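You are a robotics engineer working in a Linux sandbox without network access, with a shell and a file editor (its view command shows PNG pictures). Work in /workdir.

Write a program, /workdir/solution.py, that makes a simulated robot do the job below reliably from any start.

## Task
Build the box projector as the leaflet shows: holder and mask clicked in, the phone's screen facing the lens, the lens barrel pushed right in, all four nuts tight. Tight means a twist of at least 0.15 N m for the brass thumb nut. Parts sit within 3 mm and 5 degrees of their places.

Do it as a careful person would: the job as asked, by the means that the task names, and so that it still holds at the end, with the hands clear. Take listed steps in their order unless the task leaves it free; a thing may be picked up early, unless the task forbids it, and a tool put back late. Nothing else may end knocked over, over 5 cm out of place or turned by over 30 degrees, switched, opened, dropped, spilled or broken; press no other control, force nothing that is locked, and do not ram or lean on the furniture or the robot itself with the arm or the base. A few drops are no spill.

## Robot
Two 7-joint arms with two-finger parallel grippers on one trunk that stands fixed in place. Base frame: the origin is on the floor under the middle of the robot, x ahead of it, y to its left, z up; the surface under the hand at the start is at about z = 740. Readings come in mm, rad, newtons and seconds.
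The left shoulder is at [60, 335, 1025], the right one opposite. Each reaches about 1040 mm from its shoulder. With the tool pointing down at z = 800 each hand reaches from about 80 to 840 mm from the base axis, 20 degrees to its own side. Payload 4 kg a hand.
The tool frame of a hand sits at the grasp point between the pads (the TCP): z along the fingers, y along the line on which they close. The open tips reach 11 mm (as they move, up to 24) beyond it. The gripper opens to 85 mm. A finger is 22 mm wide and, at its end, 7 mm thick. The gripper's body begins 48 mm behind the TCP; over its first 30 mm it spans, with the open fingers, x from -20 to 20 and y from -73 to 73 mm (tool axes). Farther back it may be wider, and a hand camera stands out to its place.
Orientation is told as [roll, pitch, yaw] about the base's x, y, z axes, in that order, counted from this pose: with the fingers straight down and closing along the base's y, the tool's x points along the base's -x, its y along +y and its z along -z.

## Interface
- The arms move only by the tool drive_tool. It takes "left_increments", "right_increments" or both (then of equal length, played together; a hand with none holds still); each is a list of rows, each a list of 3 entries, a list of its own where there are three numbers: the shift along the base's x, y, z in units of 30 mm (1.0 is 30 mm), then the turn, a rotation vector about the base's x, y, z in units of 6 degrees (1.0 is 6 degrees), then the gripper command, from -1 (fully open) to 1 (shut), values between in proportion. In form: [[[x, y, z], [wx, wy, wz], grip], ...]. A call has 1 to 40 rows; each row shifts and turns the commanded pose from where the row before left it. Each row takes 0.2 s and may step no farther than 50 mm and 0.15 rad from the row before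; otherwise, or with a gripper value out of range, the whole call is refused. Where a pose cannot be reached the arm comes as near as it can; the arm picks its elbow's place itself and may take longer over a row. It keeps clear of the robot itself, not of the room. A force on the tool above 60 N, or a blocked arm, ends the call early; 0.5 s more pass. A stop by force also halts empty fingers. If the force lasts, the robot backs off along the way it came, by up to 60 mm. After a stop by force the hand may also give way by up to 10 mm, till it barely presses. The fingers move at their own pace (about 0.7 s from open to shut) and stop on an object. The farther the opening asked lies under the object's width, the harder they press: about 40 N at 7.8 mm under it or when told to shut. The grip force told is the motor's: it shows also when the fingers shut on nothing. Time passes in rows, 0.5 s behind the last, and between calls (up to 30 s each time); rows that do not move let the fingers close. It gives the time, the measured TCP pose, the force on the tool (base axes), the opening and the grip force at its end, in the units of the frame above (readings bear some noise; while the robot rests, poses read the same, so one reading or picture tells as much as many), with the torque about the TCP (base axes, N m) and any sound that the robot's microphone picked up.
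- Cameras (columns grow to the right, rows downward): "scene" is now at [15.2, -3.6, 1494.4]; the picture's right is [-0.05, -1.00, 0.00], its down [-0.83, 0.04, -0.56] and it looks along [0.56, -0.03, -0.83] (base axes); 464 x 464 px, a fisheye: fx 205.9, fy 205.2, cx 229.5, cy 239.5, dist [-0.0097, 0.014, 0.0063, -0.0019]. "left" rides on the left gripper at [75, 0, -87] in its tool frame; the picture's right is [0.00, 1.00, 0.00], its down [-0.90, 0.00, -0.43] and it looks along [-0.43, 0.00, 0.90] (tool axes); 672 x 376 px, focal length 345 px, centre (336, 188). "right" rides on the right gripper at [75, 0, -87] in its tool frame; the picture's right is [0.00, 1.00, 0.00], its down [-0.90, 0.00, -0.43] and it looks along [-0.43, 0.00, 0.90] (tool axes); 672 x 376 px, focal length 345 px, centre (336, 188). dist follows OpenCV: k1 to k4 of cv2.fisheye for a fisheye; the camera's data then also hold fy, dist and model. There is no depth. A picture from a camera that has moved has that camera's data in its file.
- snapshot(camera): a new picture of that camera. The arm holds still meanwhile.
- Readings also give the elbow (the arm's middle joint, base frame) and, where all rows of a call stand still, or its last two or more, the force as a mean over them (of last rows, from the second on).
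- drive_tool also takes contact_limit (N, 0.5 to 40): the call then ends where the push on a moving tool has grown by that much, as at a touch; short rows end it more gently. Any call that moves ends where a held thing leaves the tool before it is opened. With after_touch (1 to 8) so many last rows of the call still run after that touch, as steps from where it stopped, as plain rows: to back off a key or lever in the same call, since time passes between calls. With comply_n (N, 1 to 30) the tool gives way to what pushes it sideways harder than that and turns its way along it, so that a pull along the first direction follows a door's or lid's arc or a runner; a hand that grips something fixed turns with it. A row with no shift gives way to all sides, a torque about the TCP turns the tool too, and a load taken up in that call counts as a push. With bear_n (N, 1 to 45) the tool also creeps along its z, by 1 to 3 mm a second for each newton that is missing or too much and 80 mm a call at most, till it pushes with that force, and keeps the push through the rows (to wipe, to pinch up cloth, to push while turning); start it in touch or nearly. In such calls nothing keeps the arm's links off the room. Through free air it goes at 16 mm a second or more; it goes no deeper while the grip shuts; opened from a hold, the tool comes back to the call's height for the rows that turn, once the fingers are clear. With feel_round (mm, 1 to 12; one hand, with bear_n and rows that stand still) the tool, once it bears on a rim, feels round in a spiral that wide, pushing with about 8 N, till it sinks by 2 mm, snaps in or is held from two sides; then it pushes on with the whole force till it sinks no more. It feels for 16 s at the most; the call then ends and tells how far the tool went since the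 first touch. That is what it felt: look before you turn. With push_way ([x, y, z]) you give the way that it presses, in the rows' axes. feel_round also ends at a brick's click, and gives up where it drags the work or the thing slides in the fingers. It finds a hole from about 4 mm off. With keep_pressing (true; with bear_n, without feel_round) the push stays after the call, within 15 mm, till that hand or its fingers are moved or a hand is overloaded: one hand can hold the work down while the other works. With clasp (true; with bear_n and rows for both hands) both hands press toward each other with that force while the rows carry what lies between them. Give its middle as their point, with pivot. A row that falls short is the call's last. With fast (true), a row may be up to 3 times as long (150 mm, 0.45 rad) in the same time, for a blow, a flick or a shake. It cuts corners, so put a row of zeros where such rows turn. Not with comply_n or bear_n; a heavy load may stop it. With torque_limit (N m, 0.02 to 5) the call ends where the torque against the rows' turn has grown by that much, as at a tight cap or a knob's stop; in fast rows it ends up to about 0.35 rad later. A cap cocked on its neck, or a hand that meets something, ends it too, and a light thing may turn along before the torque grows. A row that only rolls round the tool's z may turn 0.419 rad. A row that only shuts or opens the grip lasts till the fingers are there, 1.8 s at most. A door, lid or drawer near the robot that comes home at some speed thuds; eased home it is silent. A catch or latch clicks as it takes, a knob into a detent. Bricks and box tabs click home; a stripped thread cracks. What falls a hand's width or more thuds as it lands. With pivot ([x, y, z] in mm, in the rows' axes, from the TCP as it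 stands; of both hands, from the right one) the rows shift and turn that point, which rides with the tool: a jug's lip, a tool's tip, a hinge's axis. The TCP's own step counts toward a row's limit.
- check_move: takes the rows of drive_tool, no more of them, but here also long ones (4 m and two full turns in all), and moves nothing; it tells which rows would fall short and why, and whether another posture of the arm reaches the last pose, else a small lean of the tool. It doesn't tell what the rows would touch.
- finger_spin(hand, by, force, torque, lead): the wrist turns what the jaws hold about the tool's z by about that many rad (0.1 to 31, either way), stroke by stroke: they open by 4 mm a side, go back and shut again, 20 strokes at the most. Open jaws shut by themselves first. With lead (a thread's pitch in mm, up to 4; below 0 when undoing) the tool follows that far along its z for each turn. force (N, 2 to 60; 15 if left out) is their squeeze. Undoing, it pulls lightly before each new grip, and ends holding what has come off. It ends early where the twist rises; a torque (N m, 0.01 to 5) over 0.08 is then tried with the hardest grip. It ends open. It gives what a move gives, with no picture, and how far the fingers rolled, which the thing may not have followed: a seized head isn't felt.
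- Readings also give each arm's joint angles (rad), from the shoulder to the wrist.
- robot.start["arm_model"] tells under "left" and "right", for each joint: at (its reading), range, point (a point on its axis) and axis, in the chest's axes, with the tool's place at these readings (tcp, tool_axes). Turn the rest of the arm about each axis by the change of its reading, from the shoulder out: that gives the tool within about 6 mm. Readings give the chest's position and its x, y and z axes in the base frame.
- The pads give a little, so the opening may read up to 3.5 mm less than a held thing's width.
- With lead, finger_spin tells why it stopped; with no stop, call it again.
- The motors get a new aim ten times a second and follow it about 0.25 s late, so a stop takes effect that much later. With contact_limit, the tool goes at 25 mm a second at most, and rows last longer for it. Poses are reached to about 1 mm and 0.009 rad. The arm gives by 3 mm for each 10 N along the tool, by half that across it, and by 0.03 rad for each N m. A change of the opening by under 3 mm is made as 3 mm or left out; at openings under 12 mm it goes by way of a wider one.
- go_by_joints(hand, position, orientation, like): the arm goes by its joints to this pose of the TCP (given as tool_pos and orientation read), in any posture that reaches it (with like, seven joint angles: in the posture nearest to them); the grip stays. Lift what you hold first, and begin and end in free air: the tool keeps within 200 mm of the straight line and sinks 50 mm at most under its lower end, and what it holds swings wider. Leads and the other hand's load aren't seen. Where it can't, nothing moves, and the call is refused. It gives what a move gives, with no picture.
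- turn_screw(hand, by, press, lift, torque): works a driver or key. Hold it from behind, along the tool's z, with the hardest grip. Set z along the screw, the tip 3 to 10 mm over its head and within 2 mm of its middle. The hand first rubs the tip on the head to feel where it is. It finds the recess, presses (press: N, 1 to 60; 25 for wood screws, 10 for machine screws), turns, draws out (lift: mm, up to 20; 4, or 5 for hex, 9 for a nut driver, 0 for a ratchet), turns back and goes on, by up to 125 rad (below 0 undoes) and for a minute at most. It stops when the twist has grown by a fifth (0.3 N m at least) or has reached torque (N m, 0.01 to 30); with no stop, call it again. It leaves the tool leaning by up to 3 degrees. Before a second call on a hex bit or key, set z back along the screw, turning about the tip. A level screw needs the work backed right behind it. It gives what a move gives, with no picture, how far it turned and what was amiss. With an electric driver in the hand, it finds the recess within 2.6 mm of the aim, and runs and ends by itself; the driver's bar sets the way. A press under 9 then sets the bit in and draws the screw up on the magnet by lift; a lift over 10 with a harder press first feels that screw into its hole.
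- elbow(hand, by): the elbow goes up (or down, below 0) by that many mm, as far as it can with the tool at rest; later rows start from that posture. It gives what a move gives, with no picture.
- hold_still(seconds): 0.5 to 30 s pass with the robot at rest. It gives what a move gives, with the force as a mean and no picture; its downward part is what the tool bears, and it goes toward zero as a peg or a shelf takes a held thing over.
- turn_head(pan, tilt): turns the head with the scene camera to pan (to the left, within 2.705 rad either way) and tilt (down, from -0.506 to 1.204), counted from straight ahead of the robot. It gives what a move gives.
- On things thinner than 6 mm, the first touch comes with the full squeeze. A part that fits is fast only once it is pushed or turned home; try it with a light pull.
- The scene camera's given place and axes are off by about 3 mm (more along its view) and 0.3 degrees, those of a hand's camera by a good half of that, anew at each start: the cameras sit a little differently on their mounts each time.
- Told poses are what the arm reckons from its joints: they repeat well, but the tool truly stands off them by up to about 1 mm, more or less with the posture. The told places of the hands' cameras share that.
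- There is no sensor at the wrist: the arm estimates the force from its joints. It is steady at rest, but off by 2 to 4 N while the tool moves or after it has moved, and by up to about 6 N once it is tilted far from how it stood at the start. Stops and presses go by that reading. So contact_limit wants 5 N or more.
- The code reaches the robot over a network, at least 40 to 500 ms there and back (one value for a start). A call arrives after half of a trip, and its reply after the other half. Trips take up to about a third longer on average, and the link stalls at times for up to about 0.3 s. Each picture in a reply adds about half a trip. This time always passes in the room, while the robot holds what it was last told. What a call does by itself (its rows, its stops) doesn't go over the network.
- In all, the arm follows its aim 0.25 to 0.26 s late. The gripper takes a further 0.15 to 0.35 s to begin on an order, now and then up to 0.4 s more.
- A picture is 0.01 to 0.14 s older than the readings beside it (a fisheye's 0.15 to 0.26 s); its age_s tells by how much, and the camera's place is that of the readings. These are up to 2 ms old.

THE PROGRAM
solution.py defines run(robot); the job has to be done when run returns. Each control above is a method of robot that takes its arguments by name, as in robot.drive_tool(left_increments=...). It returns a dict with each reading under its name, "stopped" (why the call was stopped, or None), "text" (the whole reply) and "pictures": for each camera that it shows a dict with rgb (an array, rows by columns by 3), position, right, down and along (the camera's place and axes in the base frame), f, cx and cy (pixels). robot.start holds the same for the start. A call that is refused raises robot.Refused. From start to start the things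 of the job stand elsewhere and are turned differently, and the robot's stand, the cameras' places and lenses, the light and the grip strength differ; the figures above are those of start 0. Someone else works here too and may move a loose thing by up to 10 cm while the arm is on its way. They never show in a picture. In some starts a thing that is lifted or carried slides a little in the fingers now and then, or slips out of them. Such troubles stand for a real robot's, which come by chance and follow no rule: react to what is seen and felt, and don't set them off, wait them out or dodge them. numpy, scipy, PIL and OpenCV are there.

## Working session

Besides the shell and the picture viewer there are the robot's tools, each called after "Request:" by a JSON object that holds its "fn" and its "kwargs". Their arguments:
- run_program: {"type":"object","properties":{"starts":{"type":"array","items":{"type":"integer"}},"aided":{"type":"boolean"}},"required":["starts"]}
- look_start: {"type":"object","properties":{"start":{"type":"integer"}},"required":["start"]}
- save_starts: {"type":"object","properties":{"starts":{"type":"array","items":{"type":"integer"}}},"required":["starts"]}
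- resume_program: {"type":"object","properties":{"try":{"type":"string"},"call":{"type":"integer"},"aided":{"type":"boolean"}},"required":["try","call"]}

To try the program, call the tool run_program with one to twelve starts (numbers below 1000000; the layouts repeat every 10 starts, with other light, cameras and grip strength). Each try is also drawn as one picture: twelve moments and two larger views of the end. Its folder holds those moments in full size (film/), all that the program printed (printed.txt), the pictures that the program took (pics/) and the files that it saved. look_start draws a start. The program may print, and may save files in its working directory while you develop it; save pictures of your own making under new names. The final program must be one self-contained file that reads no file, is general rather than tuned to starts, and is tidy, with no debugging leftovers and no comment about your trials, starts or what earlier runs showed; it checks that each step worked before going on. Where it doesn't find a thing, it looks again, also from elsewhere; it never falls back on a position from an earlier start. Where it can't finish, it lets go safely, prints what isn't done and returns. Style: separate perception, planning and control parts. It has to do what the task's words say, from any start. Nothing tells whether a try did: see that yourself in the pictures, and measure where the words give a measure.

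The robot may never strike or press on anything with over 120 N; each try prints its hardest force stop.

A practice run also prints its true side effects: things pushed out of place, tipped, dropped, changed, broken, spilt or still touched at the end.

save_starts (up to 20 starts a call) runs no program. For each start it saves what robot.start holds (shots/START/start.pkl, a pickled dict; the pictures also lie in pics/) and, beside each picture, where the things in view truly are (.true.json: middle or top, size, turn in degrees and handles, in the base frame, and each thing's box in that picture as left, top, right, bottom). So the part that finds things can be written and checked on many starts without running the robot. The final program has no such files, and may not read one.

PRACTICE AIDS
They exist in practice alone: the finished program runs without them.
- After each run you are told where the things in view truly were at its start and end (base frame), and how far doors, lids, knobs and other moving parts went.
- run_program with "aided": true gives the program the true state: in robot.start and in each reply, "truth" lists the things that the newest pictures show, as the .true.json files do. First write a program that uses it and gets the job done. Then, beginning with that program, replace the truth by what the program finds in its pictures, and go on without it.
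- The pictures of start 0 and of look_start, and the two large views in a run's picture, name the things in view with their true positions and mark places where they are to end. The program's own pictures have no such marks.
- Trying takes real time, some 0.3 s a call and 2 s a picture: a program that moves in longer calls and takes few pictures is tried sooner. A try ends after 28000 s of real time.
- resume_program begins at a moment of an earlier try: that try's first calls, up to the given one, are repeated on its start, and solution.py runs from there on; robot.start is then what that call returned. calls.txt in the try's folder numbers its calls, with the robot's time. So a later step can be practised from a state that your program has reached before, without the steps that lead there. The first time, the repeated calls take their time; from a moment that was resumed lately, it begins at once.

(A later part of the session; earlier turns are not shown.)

```bash
cd /workdir/dev; cat s4_planning.py s5_control.py
```

```text
# ======================================================================================
# Planning (in the frame of the base plate)
# ======================================================================================

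SAFE_HEIGHT = 114.0
LEAST_GAP = 1.2
ARMS_APART = 110.0


class Kinematics:
    """An arm's joints. frame: the pose of the base plate as this arm reckons it; shunned: tool poses that have failed."""

    EASY = np.array([-0.4, 0.55, -1.0, 1.45, 0.45, 1.45, 0.0])
    ELBOWS = (-1.0, -0.6, -1.4, -0.2, 0.3)
    WRIST = 309.6
    LONGEST = 733.0

    def __init__(self, model, chest, tool):
        self.frame = np.eye(4)
        self.shunned = []
        self.zero, self.limits, self.tool = np.array(model["at"]), np.array(model["range"]), tool
        self.points = apply(chest, model["point"])
        self.axes = unit(np.array(model["axis"]) @ chest[:3, :3].T)
        self.twists = np.zeros((7, 4, 4))
        self.twists[:, :3, :3] = np.cross(np.eye(3), self.axes[:, None])
        self.twists[:, :3, 3] = np.cross(self.points, self.axes)

    @property
    def shoulder(self):
        return apply(inverse(self.frame), self.points[1])

    def links(self, angles):
        change = (angles - self.zero)[..., None, None]
        turns = np.eye(4) + np.sin(change) * self.twists + (1 - np.cos(change)) * (self.twists @ self.twists)
        return np.stack(list(itertools.accumulate(turns.swapaxes(0, 1), np.matmul, initial=np.tile(inverse(self.frame), (len(angles), 1, 1)))), 1)

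    def forward(self, angles):
        return self.links(np.atleast_2d(angles))[:, -1] @ self.tool

    def skeleton(self, angles):
        """Points along the upper arm and the forearm, for all the postures."""
        links = self.links(np.atleast_2d(angles))
        shoulder, elbow, wrist = (links[:, k, :3] @ np.r_[self.points[k], 1] for k in (1, 3, 5))
        return np.r_[np.linspace(shoulder, elbow, 9), np.linspace(elbow, wrist, 8)].reshape(-1, 3)

    def solve(self, poses, seeds):
        """Joint angles for the poses, with the third joint as in the seeds; NaN where there are none."""
        angles = seeds.copy()
        marks = np.array([[0, 0, 0, 1], [0, 0, -self.WRIST, 1]]).T
        wanted, free = (poses @ marks)[:, :3].swapaxes(1, 2), [0, 1, 3, 4, 5]
        for _ in range(30):
            links = self.links(angles)
            now = (links[:, -1] @ self.tool @ marks)[:, :3].swapaxes(1, 2)
            error = (wanted - now).reshape(-1, 6, 1)
            if np.abs(error).max() < 0.05:
                break
            axes = (links[:, :7, :3, :3] @ self.axes[..., None])[:, free][..., 0]
            points = ((links[:, :7, :3, :3] @ self.points[..., None])[..., 0] + links[:, :7, :3, 3])[:, free]
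            slopes = np.cross(axes[:, :, None], now[:, None] - points[:, :, None]).reshape(-1, 5, 6)
            step = np.linalg.solve(slopes @ slopes.swapaxes(1, 2) + 60 * np.eye(5), slopes @ error)[..., 0]
            angles[:, free] += step / np.maximum(np.abs(step).max(1, keepdims=True) / 0.4, 1)
            angles[:, 3] = np.maximum(angles[:, 3], 0.05)
        rest = (self.forward(angles).swapaxes(1, 2) @ poses)[:, :2, 0]
        angles[:, 6] += np.arctan2(rest[:, 1], rest[:, 0]) * np.sign(self.axes[6] @ self.tool[:3, 2])
        angles = (angles + np.pi) % (2 * np.pi) - np.pi
        angles[np.abs(error).max((1, 2)) > 0.5] = np.nan
        return angles

    def strain(self, angles):
        """How awkward each posture is; infinite at a joint's end."""
        room = np.minimum(angles - self.limits[:, 0], self.limits[:, 1] - angles)
        strain = (np.maximum(0.4 - room, 0) ** 2).sum(-1) / 0.15 ** 2 + 0.15 * ((angles - self.EASY) ** 2).sum(-1)
        return np.where(room.min(-1) > 0.08, strain, np.inf)

    def posture(self, poses):
        """The strain and the joint angles of the easiest way to pass through all the poses without a flip."""
        seeds = np.tile(self.EASY, (len(self.ELBOWS), len(poses), 1))
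        seeds[..., 2] = np.array(self.ELBOWS)[:, None]
        angles = self.solve(np.tile(poses, (len(seeds), 1, 1)), seeds.reshape(-1, 7)).reshape(seeds.shape)
        strain = np.where(np.ptp(angles, axis=1).max(1) < 1.6, self.strain(angles).max(1), np.inf)
        return strain.min(), angles[strain.argmin()]

    def span(self, poses):
        """From the shoulder to the wrist."""
        return np.linalg.norm(poses[..., :3, 3] - self.WRIST * poses[..., :3, 2] - self.shoulder, axis=-1)

    def rough_cost(self, poses, tilt_limit):
        """A quick judgement of tool poses: upright, camera on top and well within reach is best."""
        tilt = np.degrees(np.arccos(np.clip(-poses[..., 2, 2], -1, 1)))
        span = self.span(poses)
        cost = (tilt / 25) ** 2 + 2 * np.maximum(-poses[..., 2, 0], 0) + (np.maximum(span - 660, 0) / 35) ** 2
        for failed in self.shunned:
            near = np.linalg.norm(poses[..., :3, 3] - failed[:3, 3], axis=-1) < 40
            cost = cost + 6 * near * ((poses[..., :3, :3] * failed[:3, :3]).sum((-1, -2)) > 2.9)
        return np.where((tilt <= tilt_limit) & (span < self.LONGEST) & (span > 290), cost, np.inf)


@dataclass(eq=False)
class Grasp:
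    """hold: the tool's pose in the part's frame."""
    hold: np.ndarray
    width: float
    cost: float


@functools.cache
def grasps_of(kind):
    grasps = []
    for grip in kind.grips:
        closing = np.eye(3)[grip.axis]
        first = -Z if grip.axis != 2 else X
        for sign, angle, bite in itertools.product((1, -1), np.arange(0, 360, 7.5), grip.bites):
            fingers = turn(closing, angle) @ first
            axes = np.column_stack([np.cross(sign * closing, fingers), sign * closing, fingers])
            hold = pose_of(grip.point + fingers * (bite - tip_reach(grip.width)), axes)
            if hand_solid(round(grip.width) + 4).gap(Solid(kind.shape.boxes, np.eye(4)), hold[None]) > 1.5:
                grasps.append(Grasp(hold, grip.width, grip.cost + 0.3 * (max(grip.bites) - bite)))
    return grasps


@functools.cache
def hand_solid(opening):
    return Solid(hand_boxes(opening), np.eye(4))


def crowding(solids, poses, obstacles, least=LEAST_GAP):
    """The cost of carrying solids through tool poses close to the obstacles; infinite if they would touch."""
    cost = 0.0
    for obstacle in obstacles:
        gap = min(solid.gap(obstacle, poses, 9.0) for solid in solids)
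        if gap < least:
            return np.inf
        cost += ((9.0 - gap) / 4) ** 2
    return cost


def way_out(arm, tool, steps, hand, load, obstacles):
    """The cost and poses of a way to free air. It begins with one of the steps, on which the load may rub."""
    inward = unit((arm.shoulder - tool[:3, 3]) * (1, 1, 0))
    for rank, step in enumerate(steps):
        clear = shifted(tool, step)
        cost = rank + crowding([hand], along([tool, clear]), obstacles) if arm.span(clear) < arm.LONGEST else np.inf
        rise = max(SAFE_HEIGHT - min(solid.corners(clear)[:, 2].min() for solid in (hand, *load)), 0)
        for back in (0, 20, 50, 100) if cost < np.inf else ():
            top = shifted(clear, rise * Z + back * inward)
            if arm.span(top) < max(arm.span(clear), arm.LONGEST - 15):
                more = crowding([hand, *load], along([clear, top], 12), obstacles)
                if more < np.inf:
                    return cost + 0.3 * more + back / 50, [tool, clear, top]
    return np.inf, []


def empty_way(arm, tool, opening, obstacles):
    fingers = tool[:3, 2]
    return way_out(arm, tool, (-70 * fingers, 45 * Z - 25 * fingers, 70 * Z, -35 * fingers), hand_solid(opening), [], obstacles)


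@dataclass
class Station:
    """Where a hand takes or leaves a part, with its ways from there to free air, empty and laden."""
    cost: float
    pose: np.ndarray = None
    opening: float = 0.0
    empty: list = None
    laden: list = None


def station(arm, kind, grasp, pose, step, margins, obstacles):
    tool = pose @ grasp.hold
    shut = hand_solid(round(grasp.width))
    if crowding([shut], tool[None], obstacles) == np.inf:
        return Station(np.inf)
    best = Station(np.inf)
    for margin in margins:
        opening = min(round(grasp.width + margin), FULL_OPENING)
        cost, way = empty_way(arm, tool, opening, [*obstacles, Solid(kind.shape.boxes, pose)])
        if cost < best.cost:
            best = Station(cost, pose, opening, way)
    if best.cost < np.inf:
        cost, best.laden = way_out(arm, tool, [step], shut, [Solid(kind.shape.boxes, inverse(grasp.hold))], obstacles)
        best.cost += cost
    if best.cost < np.inf:
        best.cost += arm.posture(np.array(best.empty + best.laden[1:]))[0]
    return best


@dataclass
class Carry:
    """One pick and place."""
    cost: float
    arm: Kinematics
    grasp: Grasp
    pick: Station
    place: Station
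    seat: Seat


class Stations:
    """The poses in which a part could be taken or left, judged for each grasp only when asked for."""

    def __init__(self, arm, kind, poses, extra, step, tilt, margins, obstacles):
        self.judge = lambda g, k: station(arm, kind, grasps_of(kind)[g], poses[k], step, margins, obstacles)
        holds = np.array([grasp.hold for grasp in grasps_of(kind)])
        self.rough = arm.rough_cost(poses[None] @ holds[:, None], tilt) + extra

    def best(self, g, limit, tries=8):
        best = Station(np.inf)
        for k in np.argsort(self.rough[g])[:tries]:
            if self.rough[g, k] >= min(best.cost, limit):
                break
            found = self.judge(g, k)
            found.cost += self.rough[g, k]
            best = min(best, found, key=lambda s: s.cost)
        return best


def alike(kind, pose):
    return np.array([pose @ pose_of(axes=symmetry) for symmetry in kind.symmetries])


def pick_stations(arm, kind, pose, obstacles):
    """At a cost, the closing jaws may lean a part toward the arm, which brings it within reach."""
    across = np.cross(Z, arm.shoulder - pose[:3, 3]) @ pose[:3, :3]
    hinge = pose[:3, np.abs(across).argmax()] * np.sign(across[np.abs(across).argmax()])
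    if kind.racked(pose):
        foot = np.r_[pose[:2, 3], apply(pose, kind.shape.corners)[:, 2].min()]
        leaned = {0: pose, 3: turned(pose, turn(hinge, 2), foot)}
    else:
        leaned = {0: pose, 6: turned(pose, turn(hinge, 5)), 14: turned(pose, turn(hinge, 10))}
    poses = np.vstack([alike(kind, pose) for pose in leaned.values()])
    extra = np.repeat(list(leaned), len(kind.symmetries))
    return Stations(arm, kind, poses, extra, freeing_step(kind, pose), 75, (24, 16, 10), obstacles)


def place_stations(arm, seat, obstacles):
    poses = alike(seat.kind, seat.pose)
    return Stations(arm, seat.kind, poses, 0.0, (seat.depth + 14) * seat.way, seat.tilt, (16, 10), obstacles)


def best_carry(arms, pose, seat, obstacles, limit=60.0, good=1.5):
    """The cheapest way for one of the arms to bring a part from its pose to the seat, or None."""
    kind = seat.kind
    grasps = grasps_of(kind)
    own = np.array([grasp.cost for grasp in grasps])
    options = []
    for arm in arms:
        picks, places = pick_stations(arm, kind, pose, obstacles), place_stations(arm, seat, obstacles)
        bounds = own + picks.rough.min(1) + places.rough.min(1)
        options += [(bounds[g], g, arm, picks, places) for g in np.nonzero(bounds < limit)[0]]
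    best, left = None, 12
    for bound, g, arm, picks, places in sorted(options, key=lambda option: option[0]):
        if bound + good * (best is not None) >= limit or left == 0:
            break
        left -= best is not None
        pick = picks.best(g, limit - own[g] - places.rough[g].min())
        place = places.best(g, limit - own[g] - pick.cost)
        if own[g] + pick.cost + place.cost < limit:
            limit = own[g] + pick.cost + place.cost
            best = Carry(limit, arm, grasps[g], pick, place, seat)
    return best


def resting_seats(kind, rest, obstacles):
    """Free spots on the table in front of the base plate, where both arms reach."""
    lowest = (corners_of(kind.shape.boxes) @ rest.T)[:, 2].min()
    radius = np.linalg.norm(corners_of(kind.shape.boxes) @ rest.T * (1, 1, 0), axis=1).max()
    room = Solid([box(2 * radius + 70, 2 * radius + 70, (TABLE_TOP + 4, 100))], np.eye(4))
    spots = [(x, -145 - radius - back, 0) for back in (0, 60) for x in (0, -90, 90, -180, 180)]
    spots = [spot for spot in spots if all(room.gap(o, pose_of(spot)[None]) > 0 for o in obstacles)]
    return [Seat(kind, pose_of((*spot[:2], TABLE_TOP - lowest), turn(Z, yaw) @ rest)) for spot in spots[:2] for yaw in (0, 90, 45, 135)]


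def plan_carry(arms, pose, seat, obstacles, rests=None):
    """The first of the carries that lead to the seat: straight there, or by way of a new grasp on the table."""
    carry = best_carry(arms, pose, seat, obstacles)
    rests = seat.kind.rests if rests is None else rests
    for rank, rest in enumerate(rests) if carry is None else ():
        for stop in resting_seats(seat.kind, rest, obstacles):
            first = best_carry(arms, pose, stop, obstacles)
            if first is not None and plan_carry(arms, stop.pose, seat, obstacles, rests[:rank]) is not None:
                return first
    return carry


def joint_route(arm, start, end, solids, obstacles, other_skeleton):
    """Postures to go through, from start to end, such that the solids on the tool and the two arms keep clear."""
    least = min(ARMS_APART, cdist(arm.skeleton(start), other_skeleton).min() - 5)

    def drawn_back(share, up, inward):
        angles = start + share * (end - start)
        pose = arm.forward(angles)[0]
        shift = up * Z + inward * unit((arm.shoulder - pose[:3, 3]) * (1, 1, 0))
        return arm.solve(shifted(pose, shift)[None], angles[None])[0]

    def passable(a, b):
        postures = np.linspace(a, b, 5 + int(np.abs(b - a).max() / 0.05))
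        poses = arm.forward(postures)
        places = poses[:, :3, 3]
        bow = np.linalg.norm(places - np.linspace(places[0], places[-1], len(places)), axis=1).max()
        return (bow < 160 and places[:, 2].min() > places[[0, -1], 2].min() - 35
                and crowding(solids, poses, obstacles, 8.9) < np.inf and cdist(arm.skeleton(postures), other_skeleton).min() > least)

    detours = ((0, 0), (50, 0), (100, 0), (30, 90), (160, 0), (100, 100), (50, 180))
    for shares, detour in [((), ()), *itertools.product(((0.5,), (0.25, 0.75), (0,), (1,), (0, 0.5, 1)), detours)]:
        stops = [start, *(drawn_back(share, *detour) for share in shares), end]
        if np.isfinite(stops).all() and all(passable(a, b) for a, b in zip(stops, stops[1:])):
            return stops[1:]
    raise Trouble("no free way for the arm")


def viewpoint(target, distance, heading, tilt):
    """The tool pose from which the camera looks at the target; it stands out from the hand toward the heading."""
    axes = tool_axes(heading + 180, tilt)
    return pose_of(target - axes @ (CAMERA_AT + distance * CAMERA_ALONG), axes)


def lookouts(arm, worker, carry, obstacles):
    """Poses for the free hand, the best first: they see much of the part, and across the working camera's sight."""
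    shape, place, hand = carry.seat.kind.shape, carry.place, hand_solid(FULL_OPENING)
    busy = hand_solid(place.opening)
    swept = [*along(place.empty[::-1]), *along(place.laden)]
    if carry.seat.thread:
        swept += [turned(place.laden[0], turn(Z, angle)) for angle in range(0, 360, 15)]
    skeleton = worker.skeleton(worker.posture(np.array(place.empty + place.laden[1:]))[1])
    rated = []
    for distance, heading in itertools.product((320, 380), range(0, 360, 15)):
        tool = viewpoint(np.r_[place.pose[:2, 3] / 2, 70], distance, heading, -38)
        if arm.span(tool) > arm.LONGEST - 15 or crowding([hand], tool[None], obstacles, 8.9) == np.inf:
            continue
        strain, angles = arm.posture(tool[None])
        if strain == np.inf or cdist(arm.skeleton(angles), skeleton).min() < ARMS_APART + 25:
            continue
        if busy.gap(Solid(hand.boxes, tool), np.array(swept), 30.0) < 30:
            continue
        worth, eye = 1 / (1 + strain / 8), apply(tool, CAMERA_AT)
        for working in place.laden[:2]:
            pose = working @ inverse(carry.grasp.hold)
            points = apply(pose, shape.edges_from(apply(inverse(pose), eye))[:, :3])
            hidden = [solid.hides(points, eye) for solid in (Solid(shape.boxes, pose), Solid(busy.boxes, working), *obstacles)]
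            sights = np.array([eye, apply(working, CAMERA_AT)]) - pose[:3, 3]
            across = np.linalg.norm(np.cross(*unit(sights)))
            worth *= math.sqrt(5 + np.sum(~np.any(hidden, axis=0))) * across / np.linalg.norm(sights[0])
        rated.append((worth, tool))
    return [tool for _, tool in sorted(rated, key=lambda rating: -rating[0])]


def heading_of(direction):
    return math.degrees(math.atan2(direction[1], direction[0]))


# ======================================================================================
# Control
# ======================================================================================

class Link:
    """The robot's calls and its latest readings."""

    def __init__(self, robot):
        self.robot = robot
        self.readings = robot.start
        self.clicks = 0

    def call(self, name, **arguments):
        try:
            reply = getattr(self.robot, name)(**arguments)
        except self.robot.Refused as refusal:
            raise Trouble(f"{name} was refused: {refusal}") from None
        if "left_tool_pos" in reply:
            self.readings = reply
        self.clicks += any("heard" in line and ("snap" in line or "click" in line) for line in reply["text"].splitlines())
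        log_call(name, arguments, reply)  #DEV
        return reply


class Arm:
    """One arm, moved in the frame of the base plate."""

    def __init__(self, link, side):
        self.link, self.side = link, side
        start = link.readings
        chest = pose_of(start["chest position"], np.transpose(start["chest axes"]))
        self.joints = Kinematics(start["arm_model"][side], chest, self.told)
        self.joints.side = side  #DEV
        self.mount = pose_of(CAMERA_AT, self.told[:3, :3].T @ camera_axes(start["pictures"][side]))
        self.told_mount = self.mount  #DEV
        self.wood = USUAL_WOOD
        self.at_rest = True
        self.take_stock()

    def take_stock(self):
        """Further moves count from where the hand and its fingers are."""
        self.aim = self.told
        self.grip = 1.0 if self.read("grasp_force") > 5 else 1 - 2 * min(self.opening / FULL_OPENING, 1)

    def read(self, name):
        return self.link.readings[f"{self.side}_{name}"]

    @property
    def told(self):
        return pose_of(self.read("tool_pos"), Rotation.from_euler("xyz", self.read("orientation")).as_matrix() @ TOOL_DOWN)

    @property
    def tool(self):
        return inverse(self.joints.frame) @ self.told

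    @property
    def angles(self):
        return np.array(self.read("joint angles"))

    @property
    def opening(self):
        return self.read("opening")

    @property
    def hand(self):
        return hand_solid(round(self.opening))

    def holds(self, width):
        return max(width - 4.5, width / 2) < self.opening < width + 3

    def look(self):
        if not self.at_rest:
            self.wait()
        picture = self.link.call("snapshot", camera=self.side)["pictures"][self.side]
        view = View(picture, self.tool, self.mount, self.opening, self.wood)
        log_view(self, view)  #DEV
        return view

    def drive(self, poses, step=25.0, angle=5.0, rest=0, **options):
        """Goes through the poses on straight lines, then rests for some rows. False if it was stopped."""
        aims = list(along([self.aim, *(self.joints.frame @ pose for pose in poses)], step, angle))
        aims += aims[-1:] * rest
        changes = [difference(b, a) for a, b in zip(aims, aims[1:])]
        rows = [[(change[:3] / 30).tolist(), (change[3:] / 6).tolist(), float(self.grip)] for change in changes]
        self.at_rest = False
        for first in range(0, len(rows), 40):
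            reply = self.link.call("drive_tool", **{f"{self.side}_increments": rows[first:first + 40]}, **options)
            if reply["stopped"] or "out of reach" in reply["text"]:
                self.aim = self.told
                return False
        self.aim = aims[-1]
        return True

    def move(self, *poses, step=25.0, rest=0):
        if not self.drive(poses, step, rest=rest) and apart(self.tool, poses[-1])[0] > 4:
            raise Trouble("the arm did not get there")

    def feel(self, pose, limit=8.0, step=5.0):
        """Goes to the pose unless it meets something on the way. True if it got there."""
        return self.drive([pose], step, contact_limit=limit)

    def feel_round(self, way, force):
        """Presses along the way and feels round in a small spiral, until the load has sunk or is held."""
        self.drive([], rest=2, bear_n=force, feel_round=3, push_way=(self.joints.frame[:3, :3] @ way).tolist())
        self.aim = self.told

    def jaws(self, opening):
        self.grip = 1 - 2 * opening / FULL_OPENING
        self.drive([], rest=1)

    def open_wide(self):
        if self.opening < FULL_OPENING - 3:
            self.jaws(FULL_OPENING)

    def spin(self, torque):
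        """Screws on with the fingers. Returns how far they rolled, and whether the torque was reached."""
        self.at_rest = False
        reply = self.link.call("finger_spin", hand=self.side, by=31, force=15, torque=torque, lead=1.0)
        self.aim, self.grip = self.told, 1 - 2 * self.opening / FULL_OPENING
        rolled = re.search(r"fingers rolled: (-?[\d.]+)", reply["text"])
        return float(rolled[1]) if rolled else 0.0, "torque asked for" in str(reply["stopped"])

    def wait(self, seconds=0.9):
        self.link.call("hold_still", seconds=seconds)
        self.at_rest = True

    def go_by_joints(self, angles, pose=None, halvings=2):
        """Where the robot refuses the move, it is made in halves, and at last by rows along the same path."""
        pose = self.joints.forward(angles)[0] if pose is None else pose
        told = self.joints.frame @ pose
        orientation = Rotation.from_matrix(told[:3, :3] @ TOOL_DOWN).as_euler("xyz")
        self.at_rest = False
        try:
            reply = self.link.call("go_by_joints", hand=self.side, position=told[:3, 3].tolist(),
                                   orientation=orientation.tolist(), like=angles.tolist())
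        except Trouble as trouble:
            note("REFUSED", trouble, self.angles, angles)  #DEV
            if halvings == 0:
                return self.move(*self.joints.forward(np.linspace(self.angles, angles, 8))[1:-1], pose)
            self.go_by_joints((self.angles + angles) / 2, None, halvings - 1)
            return self.go_by_joints(angles, pose, halvings - 1)
        self.aim = told
        if reply["stopped"] or apart(self.told, told)[0] > 4:
            self.aim = self.told
            raise Trouble(f"the arm was stopped on its way: {reply['stopped']}")

    def travel(self, poses, solids, obstacles, other):
        """Goes through free air to the first of the poses, in a posture that suits them all."""
        strain, angles = self.joints.posture(np.array(poses))
        if strain == np.inf:
            raise Trouble("out of reach")
        obstacles = [*obstacles, Solid(other.hand.boxes, other.tool)]
        *stops, last = joint_route(self.joints, self.angles, angles[0], solids, obstacles, other.joints.skeleton(other.angles))
        for stop in stops:
            self.go_by_joints(stop)
        self.go_by_joints(last, poses[0])
```

```bash
cd /workdir/dev; sed -n 1,270p s6_job.py
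```

```text
@dataclass(eq=False)
class Part:
    kind: Kind
    pose: np.ndarray
    seated: bool = False

    @property
    def solid(self):
        return Solid(self.kind.shape.boxes, self.pose)


class Workplace:
    """The two arms, what they know of the table, and how they look it over."""

    BASE_HEIGHT = 761.0
    TABLE = box((-620, 620), (-380, 215), 0)

    def __init__(self, robot):
        self.link = Link(robot)
        self.arms = self.left, self.right = [Arm(self.link, side) for side in ("left", "right")]
        self.base = Solid(BASE.boxes, np.eye(4))
        self.fixtures = [self.base, *fixtures()]
        self.parts = []

    def other(self, arm):
        return self.right if arm is self.left else self.left

    def solids(self, without=None):
        return [*self.fixtures, *(part.solid for part in self.parts if part is not without)]

    def travel(self, arm, poses, load=(), without=None):
        """Through free air, high enough to pass over things that are not known yet."""
        unknown = Solid([box(3000, 3000, (TABLE_TOP, 75))], np.eye(4))
        arm.travel(poses, [arm.hand, *load], [*self.solids(without), unknown], self.other(arm))

    def rise(self, arm):
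        """Takes an empty hand out to free air."""
        if arm.hand.corners(arm.tool)[:, 2].min() < SAFE_HEIGHT - 5:
            other = self.other(arm)
            way = empty_way(arm.joints, arm.tool, round(arm.opening), [*self.solids(), Solid(other.hand.boxes, other.tool)])[1]
            if not way:
                clear = shifted(arm.tool, -30 * arm.tool[:3, 2])
                way = [arm.tool, clear, shifted(clear, max(SAFE_HEIGHT - arm.hand.corners(clear)[:, 2].min(), 0) * Z)]
            arm.drive(way[1:], 12)

    def park(self, arm):
        """Takes the hand out to its own side, open."""
        aside = inverse(arm.joints.frame) @ pose_of((380, 560 if arm is self.left else -560, 1060), tool_axes(180, 0))
        if apart(arm.tool, aside)[0] > 10:
            self.rise(arm)
            arm.open_wide()
            self.travel(arm, [aside])

    def make_room(self, arm):
        """Gets the arm ready to go anywhere. If it is in the other one's way, it is parked first."""
        self.rise(arm)
        try:
            self.park(self.other(arm))
        except Trouble:
            self.park(arm)
            self.park(self.other(arm))

    def watch(self, arm, carry, part):
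        """Brings the free hand's camera to bear on the seat."""
        other = self.other(arm)
        for pose in lookouts(other.joints, arm.joints, carry, self.solids(part))[:6]:
            try:
                note("watch", pose[:3, 3], heading_of(pose[:3, 0]))  #DEV
                return self.travel(other, [pose])
            except Trouble:
                continue

    def tour(self, arm, poses):
        """Views from those of the poses that the arm can get to."""
        self.make_room(arm)
        arm.open_wide()
        views = []
        for pose in poses:
            try:
                self.travel(arm, [pose])
            except Trouble as trouble:
                note("view skipped", pose[:3, 3], trouble)  #DEV
                continue
            views.append(arm.look())
        return views

    def base_sightings(self):
        for arm in self.arms:
            yield arm.look()
        for arm, x, y in ((self.left, 560, 100), (self.left, 420, 250), (self.right, 560, -150), (self.right, 420, -300)):
            self.park(self.other(arm))
            self.travel(arm, [viewpoint((x, y, self.BASE_HEIGHT), 430, 180, 0)])
            yield arm.look()

    def get_bearings(self):
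        """Finds the base plate, and measures each arm and its camera against it. Returns the views taken."""
        sightings = (find_base(view, self.BASE_HEIGHT) for view in self.base_sightings())
        base = next((pose for pose in sightings if pose is not None), None)
        if base is None:
            raise Trouble("the base plate is not found")
        for arm in self.arms:
            arm.joints.frame = pose_of(base[:3, 3], turn(Z, heading_of(base[:3, 0])))
        taken = []
        for arm, flank in ((self.left, 0), (self.right, 180)):
            stations = ((300, 270, 0), (280, flank, 25), (290, 90, 45), (260, 90, 15), (300, 270, 15))
            views = self.tour(arm, [viewpoint(np.zeros(3), *station) for station in stations])
            arm.mount, plate = calibrate(views)
            note("calibrated", arm.side, difference(arm.mount, arm.told_mount), difference(plate, np.eye(4)))  #DEV
            arm.joints.frame = arm.joints.frame @ plate
            for view in views:
                view.mount, view.tool = arm.mount, inverse(plate) @ view.tool
            arm.wood = wood_colour(views)
            for view in views:
                view.wood = arm.wood
            taken += views
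        return taken

    def anchor(self, arm, view, screens):
        """Takes the arm's small errors in this posture, and any shift of the base plate, out of its frame."""
        screens = [solid for solid in screens if solid is not self.base]
        fit = refine(BASE, np.eye(4), [view], (1.5, 1.5, 0.7, 0.05, 0.05, 0.2), screens, spans=(5, 3, 2, 2))
        note("  anchor", arm.side, difference(fit.pose, np.eye(4)), "q %.2f" % fit.quality, fit.count)  #DEV
        if fit.quality > 0.5 and fit.count > 20:
            view.tool = inverse(fit.pose) @ view.tool
            arm.joints.frame = arm.joints.frame @ fit.pose

    def look_at_box(self, arm, part, hold=None):
        """Views of a part at the box from the working hand and from the waiting one, and what may hide it."""
        other = self.other(arm)
        views = [arm.look(), other.look()]
        if hold is not None:
            part.pose = arm.tool @ inverse(hold)
        screens = self.solids(part)
        self.anchor(arm, views[0], [*screens, part.solid])
        self.anchor(other, views[1], [*screens, part.solid, Solid(arm.hand.boxes, arm.tool)])
        views[1].blocked.append(Solid(arm.hand.boxes, arm.tool))
        return views, screens

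    def missing(self, kind):
        return kind.count - sum(part.kind is kind for part in self.parts)

    def rounds(self, near):
        """Ever wider rounds of views, each with the area to be searched."""
        def overhead(arm, places):
            return self.tour(arm, [viewpoint((x, y, 0), 350, 90, 25) for x, y in places])

        if near is not None:
            x, y = np.clip(near[:2], (-400, -200), (400, 60))
            arm = self.left if x < 0 else self.right
            views = overhead(arm, [(x - 90, y - 70), (x + 90, y - 70), (x + 90, y + 30), (x - 90, y + 30)])
            views += self.tour(arm, [viewpoint((x, y, 0), 320, 270, 0)])
            yield views, box(around(x, 480), (y - 240, min(y + 240, self.TABLE[1, 1])), 0)
        views = overhead(self.right, [(150, 100), (350, 100), (350, -100), (150, -130)])
        views += overhead(self.left, [(-120, 90), (-260, 60), (-400, 90), (-420, -130), (-270, -170), (-120, -130)])
        yield views, self.TABLE
        views = overhead(self.left, [(0, -40), (0, -240), (-250, -260), (-500, -220), (-520, 0), (-330, -30)])
        views += overhead(self.right, [(250, -250), (480, -220), (500, 20), (250, 0)])
        yield views, self.TABLE

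    def take_inventory(self, views, area):
        """Drops loose parts that are no longer where they were, and looks for the missing ones."""
        for part in [part for part in self.parts if not part.seated]:
            fit = find_again(part.kind, part.pose, views, self.solids(part))
            if fit.count > 150 and fit.quality < 0.3:
                note("gone", part.kind.name, part.pose[:3, 3], fit.quality, fit.count)  #DEV
                self.parts.remove(part)
        for kind in KINDS:
            for rack in kind.racks if self.missing(kind) else ():
                others = [Solid(k.shape.boxes, pose) for k in KINDS for pose in k.racks if pose is not rack and self.missing(k)]
                fits = [settle(kind, pose, views, self.solids() + others) for pose in (rack, turned(rack, turn(Z, 180)))]
                fit = max(fits, key=lambda fit: fit.quality + 0.1 * (fit is fits[0]))
                note("rack", kind.name, [round(f.quality, 2) for f in fits], fit.count, difference(fit.pose, rack))  #DEV
                if fit.quality > 0.35 and all(apart(part.pose, rack)[0] > 10 for part in self.parts) and self.missing(kind):
                    self.parts.append(Part(kind, fit.pose))
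        for kind in KINDS:
            self.parts += [Part(kind, pose) for pose in detect(kind, self.missing(kind), views, self.solids(), area)]

    def survey(self, near=None, views=()):
        """Looks for the missing parts, first near a place if one is given."""
        views = list(views)
        for more, area in self.rounds(near):
            views += more
            self.take_inventory(views, area)
            if not any(map(self.missing, KINDS)):
                return
            if near is not None and len(views) > 8: break  #DEV
        raise Trouble("not found: " + ", ".join(kind.name for kind in KINDS if self.missing(kind)))


class Handling:
    """One part in one hand, from the grasp to the release."""

    TRIALS = np.array([(0, 0), (0, 0), (1.3, 0), (-1.3, 0), (0, 1.3), (0, -1.3), (1.5, 1.5), (-1.5, -1.5), (1.5, -1.5), (-1.5, 1.5)])

    def __init__(self, workplace, part, carry):
        self.workplace, self.part, self.kind = workplace, part, part.kind
        self.arm = next(arm for arm in workplace.arms if arm.joints is carry.arm)
        self.carry = carry
        self.grasp, self.pick, self.place, self.seat = carry.grasp, carry.pick, carry.place, carry.seat
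        self.hold = carry.grasp.hold
        self.held = False

    @property
    def pose(self):
        return self.arm.tool @ inverse(self.hold)

    @property
    def height(self):
        """How far the part is from home, along the way in."""
        return (self.pose - self.place.pose)[:3, 3] @ self.seat.way

    def tool_at(self, height, offset=(0, 0)):
        way = self.seat.way
        return shifted(self.place.pose, height * way + offset[0] * np.cross(Y, way) + offset[1] * Y) @ self.hold

    def check_grip(self):
        if not self.arm.holds(self.grasp.width):
            raise Gone(f"the {self.kind.name} is not in the fingers")

    def take(self):
        """Looks at the part twice on the way down, and grasps it."""
        workplace, arm, part, pick = self.workplace, self.arm, self.part, self.pick
        workplace.make_room(arm)
        arm.jaws(pick.opening)
        workplace.travel(arm, pick.empty[::-1] + pick.laden[1:])
        tool, clear, _ = pick.empty
        planned, correction, views = part.pose, np.eye(4), []
        for share in (1.0, 0.4):
            if not arm.drive([correction @ shifted(tool, share * (clear - tool)[:3, 3])], 12, contact_limit=10):
                raise Trouble(f"the hand met something over the {self.kind.name}")
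            views.append(arm.look())
            fit = find_again(self.kind, part.pose, views, workplace.solids(part))
            note("approach", self.kind.name, difference(fit.pose, planned), "q %.2f" % fit.quality, fit.count, truth_error(self.kind, fit.pose, arm))  #DEV
            if fit.quality < 0.4 and (fit.count > 40 or share < 1):
                workplace.parts.remove(part)
                raise Gone(f"the {self.kind.name} is no longer in its place")
            part.pose, correction = fit.pose, fit.pose @ inverse(planned)
            if apart(fit.pose, planned)[0] > 6 or apart(fit.pose, planned)[1] > 6:
                raise Gone(f"the {self.kind.name} lies otherwise than it seemed")
        arm.aim = arm.told
        if not arm.feel(correction @ tool):
            raise Trouble(f"the hand met something at the {self.kind.name}")
        arm.jaws(0)
        self.held = True
        self.check_grip()
        self.hold = inverse(correction @ pick.pose) @ arm.tool

    def stays_in_seat(self):
        """Whether the part was grasped in its seat, the right way round. If so, it is pushed home from there."""
        home = min(alike(self.kind, self.seat.pose), key=lambda pose: apart(pose, self.pose)[1])
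        if self.seat.height_of(self.pose) >= self.seat.depth + self.seat.thread / 2 or apart(home, self.pose)[1] > 8:
            return False
        self.place = self.carry.place = dataclasses.replace(self.pick, pose=home)
        return True

    def lift(self):
        correction = self.arm.tool @ inverse(self.pick.laden[0])
        if not self.arm.drive([correction @ self.pick.laden[1]], 8, contact_limit=20):
            raise Trouble(f"the {self.kind.name} does not come free")
        self.arm.drive([correction @ self.pick.laden[2]])
        self.check_grip()

    def bring(self):
        """Carries the part to the free air over its seat."""
        load = [Solid(self.kind.shape.boxes, inverse(self.hold))]
        self.workplace.travel(self.arm, self.place.laden[::-1] + self.place.empty[1:], load, self.part)
        self.part.pose = self.pose
        self.check_grip()
```

```bash
cd /workdir/dev; sed -n 270,530p s6_job.py; cat devlog.py build.py lg
```

```text
        self.check_grip()

    def sight(self):
        """Measures how the part sits in the hand."""
        self.check_grip()
        self.hold = between_pads(self.hold, self.grasp.hold)
        views, screens = self.workplace.look_at_box(self.arm, self.part, self.hold)
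        fit = find_in_hand(self.kind, self.pose, self.arm.tool, views, screens)
        note("sight", self.kind.name, "slid", difference(fit.pose, self.pose), "off", difference(fit.pose, self.place.pose), "q %.2f" % fit.quality, fit.count, truth_error(self.kind, fit.pose, self.arm))  #DEV
        if fit.quality < 0.35:
            raise Trouble(f"the {self.kind.name} is not seen in the hand")
        self.part.pose, self.hold = fit.pose, inverse(fit.pose) @ self.arm.tool

    def in_line(self):
        change = difference(self.pose, self.place.pose)
        return np.linalg.norm(np.cross(change[:3], self.seat.way)) < 3.2 and np.linalg.norm(change[3:]) < 3

    def line_up(self, offset):
        """Brings the part just over the mouth of its seat."""
        for _ in range(4):
            self.sight()
            shift, angle = apart(self.arm.tool, self.tool_at(self.seat.depth + 5, offset))
            self.arm.aim = self.arm.told
            if shift < 3 and angle < 1:
                break
            self.arm.feel(self.tool_at(self.seat.depth + 5, offset), 10)
        in_hand = inverse(self.hold)
        if self.seat.thread and (abs(in_hand[0, 3]) > 2.2 or abs(in_hand[0, 2]) > 0.1):
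            raise Gone("the nut sits askew in the fingers")
        self.arm.move(self.tool_at(self.seat.depth + 2, offset), step=5)

    def slide(self, height, offset, limit, step):
        self.arm.feel(self.tool_at(height, offset), limit, step)
        note("  slide to", height, "at", difference(self.pose, self.place.pose), "F", self.arm.read("contact_force"))  #DEV
        self.check_grip()
        return self.height < height + 2.2

    def enter(self, offset):
        """Slides the part in for as long as it should go freely."""
        seat = self.seat
        if seat.depth - seat.snap - seat.thread < 5:
            return True
        if not self.slide(seat.depth - 5, offset, 10, 1.5):
            return False
        if seat.depth < 20:
            return True
        self.sight()
        return self.in_line() and self.height < seat.depth - 2 and self.slide(7, offset, 10, 5)

    def push_home(self, offset):
        """Pushes with the seat's force, and again harder if the part stands proud or has not clicked."""
        seat, link = self.seat, self.workplace.link
        clicks = link.clicks
        for force in (seat.force, 1.3 * seat.force):
            self.slide(seat.thread - 3 - 0.6 * force, offset, force, 1.5)
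            if seat.pocket and self.height < 7:
                self.arm.feel_round(-seat.way, force)
                note("  felt round", difference(self.pose, self.place.pose))  #DEV
            if link.clicks > clicks and self.height < 2.5:
                return True
            self.sight()
            if not self.in_line() or self.height > seat.depth - 1 + seat.thread:
                break
            if self.height < seat.thread + 1.6 and (force > seat.force or not seat.snap or link.clicks > clicks):
                return True
        return False

    def insert(self):
        for trial, offset in enumerate(self.TRIALS):
            if self.seat.pocket and self.seat.pose[0, 3] < 0 < self.seat.pose[1, 3] and trial == 0: offset = np.array([1.5, 0.5])  #DEV
            if trial > 0 or self.height > self.seat.depth + 4:
                self.line_up(offset)
            if (self.height < self.seat.depth - 5 or self.enter(offset)) and self.push_home(offset):
                return
            note("RETRY")  #DEV
            if not self.arm.feel(shifted(self.arm.tool, max(self.seat.depth + 7 - self.height, 4) * self.seat.way), 15):
                raise Trouble(f"the {self.kind.name} is stuck")
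        raise Trouble(f"the {self.kind.name} does not go in")

    def set_down(self):
        self.arm.feel(self.tool_at(10), 10)
        self.arm.feel(self.tool_at(-8), 6, 1.5)
        if self.height > 4:
            raise Trouble(f"the {self.kind.name} met something on its way down")

    def tighten(self):
        """Spins a nut down until it twice withstands the torque, the second time without turning."""
        arm, was_tight = self.arm, False
        self.held = False
        for _ in range(8):
            rolled, tight = arm.spin(0.3)
            views, screens = self.workplace.look_at_box(arm, self.part)
            fit = locate(self.kind.shape, self.part.pose, views, (1, 1, 3, 0.5, 0.5, 0.1), screens, reach=4)
            change = difference(fit.pose, self.place.pose)
            note("spun", rolled, tight, change, "q %.2f" % fit.quality, "tool", arm.tool[:3, 3], truth_error(self.kind, fit.pose, arm))  #DEV
            if fit.quality < 0.35 or np.linalg.norm(change[:2]) > 3.5:
                self.workplace.parts.remove(self.part)
                raise Gone("the nut is off its rod")
            self.part.pose = shifted(self.place.pose, np.clip(change[2], 0, self.seat.thread) * Z)
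            if tight and was_tight and rolled < 1.5:
                return
            was_tight = tight
            if SHORT_SPINS and rolled > 8 and self.seat.pose[:2, 3].max() > 0: return  #DEV
            upright = tool_axes(heading_of(-arm.tool[:3, 0]), 0)
            arm.aim = arm.told
            arm.move(pose_of((self.part.pose @ self.grasp.hold)[:3, 3], upright), step=5)
        raise Trouble("the nut does not get tight")

    def release(self):
        """Opens, and draws the hand back to where it can see the part."""
        arm = self.arm
        if self.held:
            self.part.pose = self.pose
            arm.jaws(self.place.opening)
            self.held = False
        tool, clear, _ = self.place.empty
        arm.move(shifted(arm.tool, (clear - tool)[:3, 3]), step=12)

    def is_home(self):
        views, screens = self.workplace.look_at_box(self.arm, self.part)
        fit = find_seated(self.kind, self.place.pose, views, screens)
        shift, angle = apart(fit.pose, self.place.pose)
        note("HOME", self.kind.name, difference(fit.pose, self.place.pose), "q %.2f" % fit.quality, fit.count, truth_error(self.kind, self.place.pose, self.arm))  #DEV
        home = fit.quality > 0.4 and shift < 3 and angle < 4.5
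        home = home or bool(SHORT_SPINS and self.seat.thread)  #DEV
        self.part.pose = self.place.pose if home else fit.pose
        return home

    def put_back(self):
        """After a trouble: returns a part that is still in the hand to where it was taken from."""
        arm, seat = self.arm, self.seat
        if apart(self.pose, self.pick.pose)[0] > 10:
            if seat.height_of(self.pose) < seat.depth + 10:
                arm.feel(shifted(arm.tool, (seat.depth + 14 - self.height) * seat.way), 15)
            lowest = apply(self.pose, self.kind.shape.corners)[:, 2].min()
            arm.feel(shifted(arm.tool, max(SAFE_HEIGHT - lowest, 0) * Z), 20)
            self.place, self.seat = self.pick, Seat(self.kind, self.pick.pose)
            self.workplace.park(self.workplace.other(arm))
            self.bring()
            self.set_down()
        self.place = self.pick
        self.release()

    def let_go(self):
        """Opens the hand; a part that is still in it is first lowered onto what lies below."""
        arm = self.arm
        if arm.holds(self.grasp.width):
            arm.feel(shifted(arm.tool, (TABLE_TOP - self.pose[2, 3]) * Z), 6, 3)
        self.part.pose, self.held = self.pose, False
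        arm.jaws(min(max(self.pick.opening, arm.opening + 8), FULL_OPENING))
        self.workplace.parts.remove(self.part)


class Builder:
    """Goes through the leaflet, and deals with what goes wrong."""

    ATTEMPTS = 9
    ATTEMPTS = 3  #DEV

    def __init__(self, robot):
        self.workplace = Workplace(robot)
        self.left_to_do = leaflet_steps()

    def choose(self, seat):
        """A loose part for the seat, and the first carry on its way there."""
        workplace = self.workplace
        arms = [arm.joints for arm in workplace.arms]
        loose = [part for part in workplace.parts if part.kind is seat.kind and not part.seated]
        options = [(part, best_carry(arms, part.pose, seat, workplace.solids(part))) for part in loose]
        options = [option for option in options if option[1] is not None]
        if options:
            return min(options, key=lambda option: option[1].cost)
        for part in loose:
            carry = plan_carry(arms, part.pose, seat, workplace.solids(part))
            if carry is not None:
                return part, carry
        for part in loose:
            workplace.parts.remove(part)
        raise Trouble(f"no way to bring a {seat.kind.name} to its place")

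    def carry_out(self, handling, seat):
        """Takes the part to its seat or to a stop on the way there. True if it is home."""
        part = handling.part
        handling.take()
        if handling.seat is not seat or not handling.stays_in_seat():
            handling.lift()
            handling.bring()
        if handling.seat is not seat:
            handling.set_down()
            handling.release()
            return False
        self.workplace.watch(handling.arm, handling.carry, part)
        if seat.way @ Z < 0.5 and seat.height_of(handling.pose) > seat.depth:
            handling.arm.feel(handling.place.laden[1], 10)
        handling.insert()
        if seat.thread:
            handling.tighten()
        handling.release()
        part.seated = handling.is_home()
        return part.seated

    def recover(self, handling, trouble):
        """Frees the hand safely. Returns the place near which the part is to be looked for."""
        arm = handling.arm
        arm.wait()
        arm.aim = arm.told
        if not isinstance(trouble, Gone):
            arm.joints.shunned.append((handling.place if handling.held else handling.pick).empty[0])
        if handling.held and arm.holds(handling.grasp.width):
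            with contextlib.suppress(Trouble):
                handling.put_back()
        if handling.held:
            handling.let_go()
        self.workplace.rise(arm)
        return handling.part.pose[:3, 3]

    def fill(self, seat):
        near = None
        for _ in range(self.ATTEMPTS):
            handling = None
            try:
                if self.workplace.missing(seat.kind):
                    self.workplace.survey(near)
                handling = Handling(self.workplace, *self.choose(seat))
                note("CARRY", seat.kind.name, handling.arm.side, handling.part.pose[:3, 3], "->", handling.seat.pose[:3, 3])  #DEV
                if self.carry_out(handling, seat):
                    return
            except Trouble as trouble:
                note("TROUBLE", trouble)  #DEV
                print(f"Trying again: {trouble}.")
                near = self.recover(handling, trouble) if handling else None
        raise Trouble(f"the {seat.kind.name} could not be fitted")

    def build(self):
        self.workplace.survey(views=self.workplace.get_bearings())
        while self.left_to_do:
            try: self.fill(self.left_to_do[0])  #DEV
            except Trouble as trouble: note("GAVE UP", trouble)  #DEV
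            self.left_to_do.pop(0); continue  #DEV
            self.fill(self.left_to_do[0])
            self.left_to_do.pop(0)

    def clear_hands(self):
        for arm in self.workplace.arms:
            try:
                self.workplace.make_room(self.workplace.other(arm))
            except Trouble as trouble:
                print(f"The {arm.side} hand stays where it is: {trouble}.")


def run(robot):
    builder = Builder(robot)
    try:
        builder.build()
        print("The projector is built.")
    except Trouble as trouble:
        print(f"Stopped: {trouble}. Not done: {', '.join(seat.kind.name for seat in builder.left_to_do)}.")
    builder.clear_hands()
    note("END real", time.time() - DEV["t0"])  #DEV


import pickle, time
np.set_printoptions(precision=2, suppress=True, linewidth=220)
LOG = open("log.txt", "w")
SHORT_SPINS = True
DEV = {"n": 0, "calls": 0, "truth": None, "t0": time.time(), "clock": 0}
def note(*a):
    print("[%d %.0f %.0f %.0f]" % (DEV["calls"], DEV["clock"], time.time() - DEV["t0"], time.process_time()), *a, file=LOG, flush=True)
def log_call(name, arguments, reply):
    DEV["calls"] += 1
    DEV["clock"] = reply.get("clock", DEV["clock"])
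    if reply.get("truth"): DEV["truth"] = reply["truth"]
    extra = [l for l in reply["text"].split("\n") if not l.startswith(("left_", "right_", "chest", "head", "clock", "left joints", "right joints"))]
    side = arguments.get("hand") or arguments.get("camera") or ("left" if "left_increments" in arguments else "right")
    if name not in ("snapshot", "hold_still"):
        opts = {k: v for k, v in arguments.items() if k not in ("left_increments", "right_increments", "hand", "position", "orientation", "like", "push_way")}
        if name == "go_by_joints": opts = "dq %.2f" % np.abs(np.array(arguments["like"]) - reply[side + "_joint angles"]).max()
        note("  .", name[:5], side[0], opts or "", reply[side + "_tool_pos"], "F", reply[side + "_contact_force"], "T", reply[side + "_ft_torque"], "o", reply[side + "_opening"], "q", np.array(reply[side + "_joint angles"]), [e[:60] if "changed by as much" in e else e[:300] for e in extra] or "")
def log_view(arm, view):
    view.name = "v%03d" % DEV["n"]; DEV["n"] += 1
    pickle.dump(dict(rgb=view.rgb, f=view.focal, cx=view.centre[0] + .5, cy=view.centre[1] + .5, tool=view.tool, mount=view.mount, opening=view.opening,
                     wood=view.wood, side=arm.side, frame=arm.joints.frame, truth=DEV["truth"]), open(view.name + ".pkl", "wb"))
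    note("  . look", arm.side[0], view.name)
def truth_of(word, near=None, frame=None):
    ts = [t for t in DEV["truth"] or [] if word in t["name"]]
    if not ts: return None
    f = (lambda c: np.array(c)) if frame is None else (lambda c: apply(inverse(frame), c))
    if near is not None: ts.sort(key=lambda t: np.linalg.norm(f(t["centre"]) - near))
    return f(ts[0]["centre"]), ts[0]["yaw"], ts[0]["tilt"]
WORDS = {"holder": "holder", "phone": "phone", "mask": "mask", "post": "post", "blue panel": "blue", "plain red panel": "plain", "lens panel": "lens panel", "lens barrel": "barrel", "lid": "lid", "nut": "nut"}
def truth_error(kind, pose, arm):
    ts = [t for t in DEV["truth"] or [] if WORDS[kind.name] in t["name"] and (kind.name != "phone" or "holder" not in t["name"])]
    if not ts: return ""
    base = [t for t in DEV["truth"] if t["name"] == "projector base"]
    if base: DEV["base"] = pose_of((*base[0]["centre"][:2], 761), turn(Z, -90))
    cs = [apply(inverse(DEV.get("base", arm.joints.frame)), t["centre"]) - pose[:3, 3] for t in ts]
    k = int(np.argmin(np.linalg.norm(cs, axis=1)))
    return "TRUE-fit %s yaw %s tilt %s" % (cs[k].round(1), ts[k]["yaw"], ts[k]["tilt"])
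import sys,re
final='final' in sys.argv
job=[a for a in sys.argv[1:] if a.endswith('.py')] or ['s6_job.py']
src=open('/workdir/dev/s1_geometry.py').read()
if not final: src+=open('/workdir/dev/devlog.py').read()
for f in ['s2_kit.py','s3_perception.py','s4_planning.py','s5_control.py']+job: src+=open('/workdir/dev/'+f).read()
if final: src=''.join(l for l in src.splitlines(True) if '#DEV' not in l)
compile(src,'solution.py','exec')
open('/workdir/solution.py','w').write(src)
print(len(src.splitlines()),'lines')
#!/bin/bash
# lg run start [from] [to]: short log
f=$(ls -d /workdir/runs/$1*_start$2)/log.txt
awk -v a=${3:-0} -v b=${4:-999999} '{n=substr($1,2)+0; if(n>=a&&n<=b)print}' $f | sed 's/\[ */[/g; s/  */ /g; s/ \]/]/g'
```

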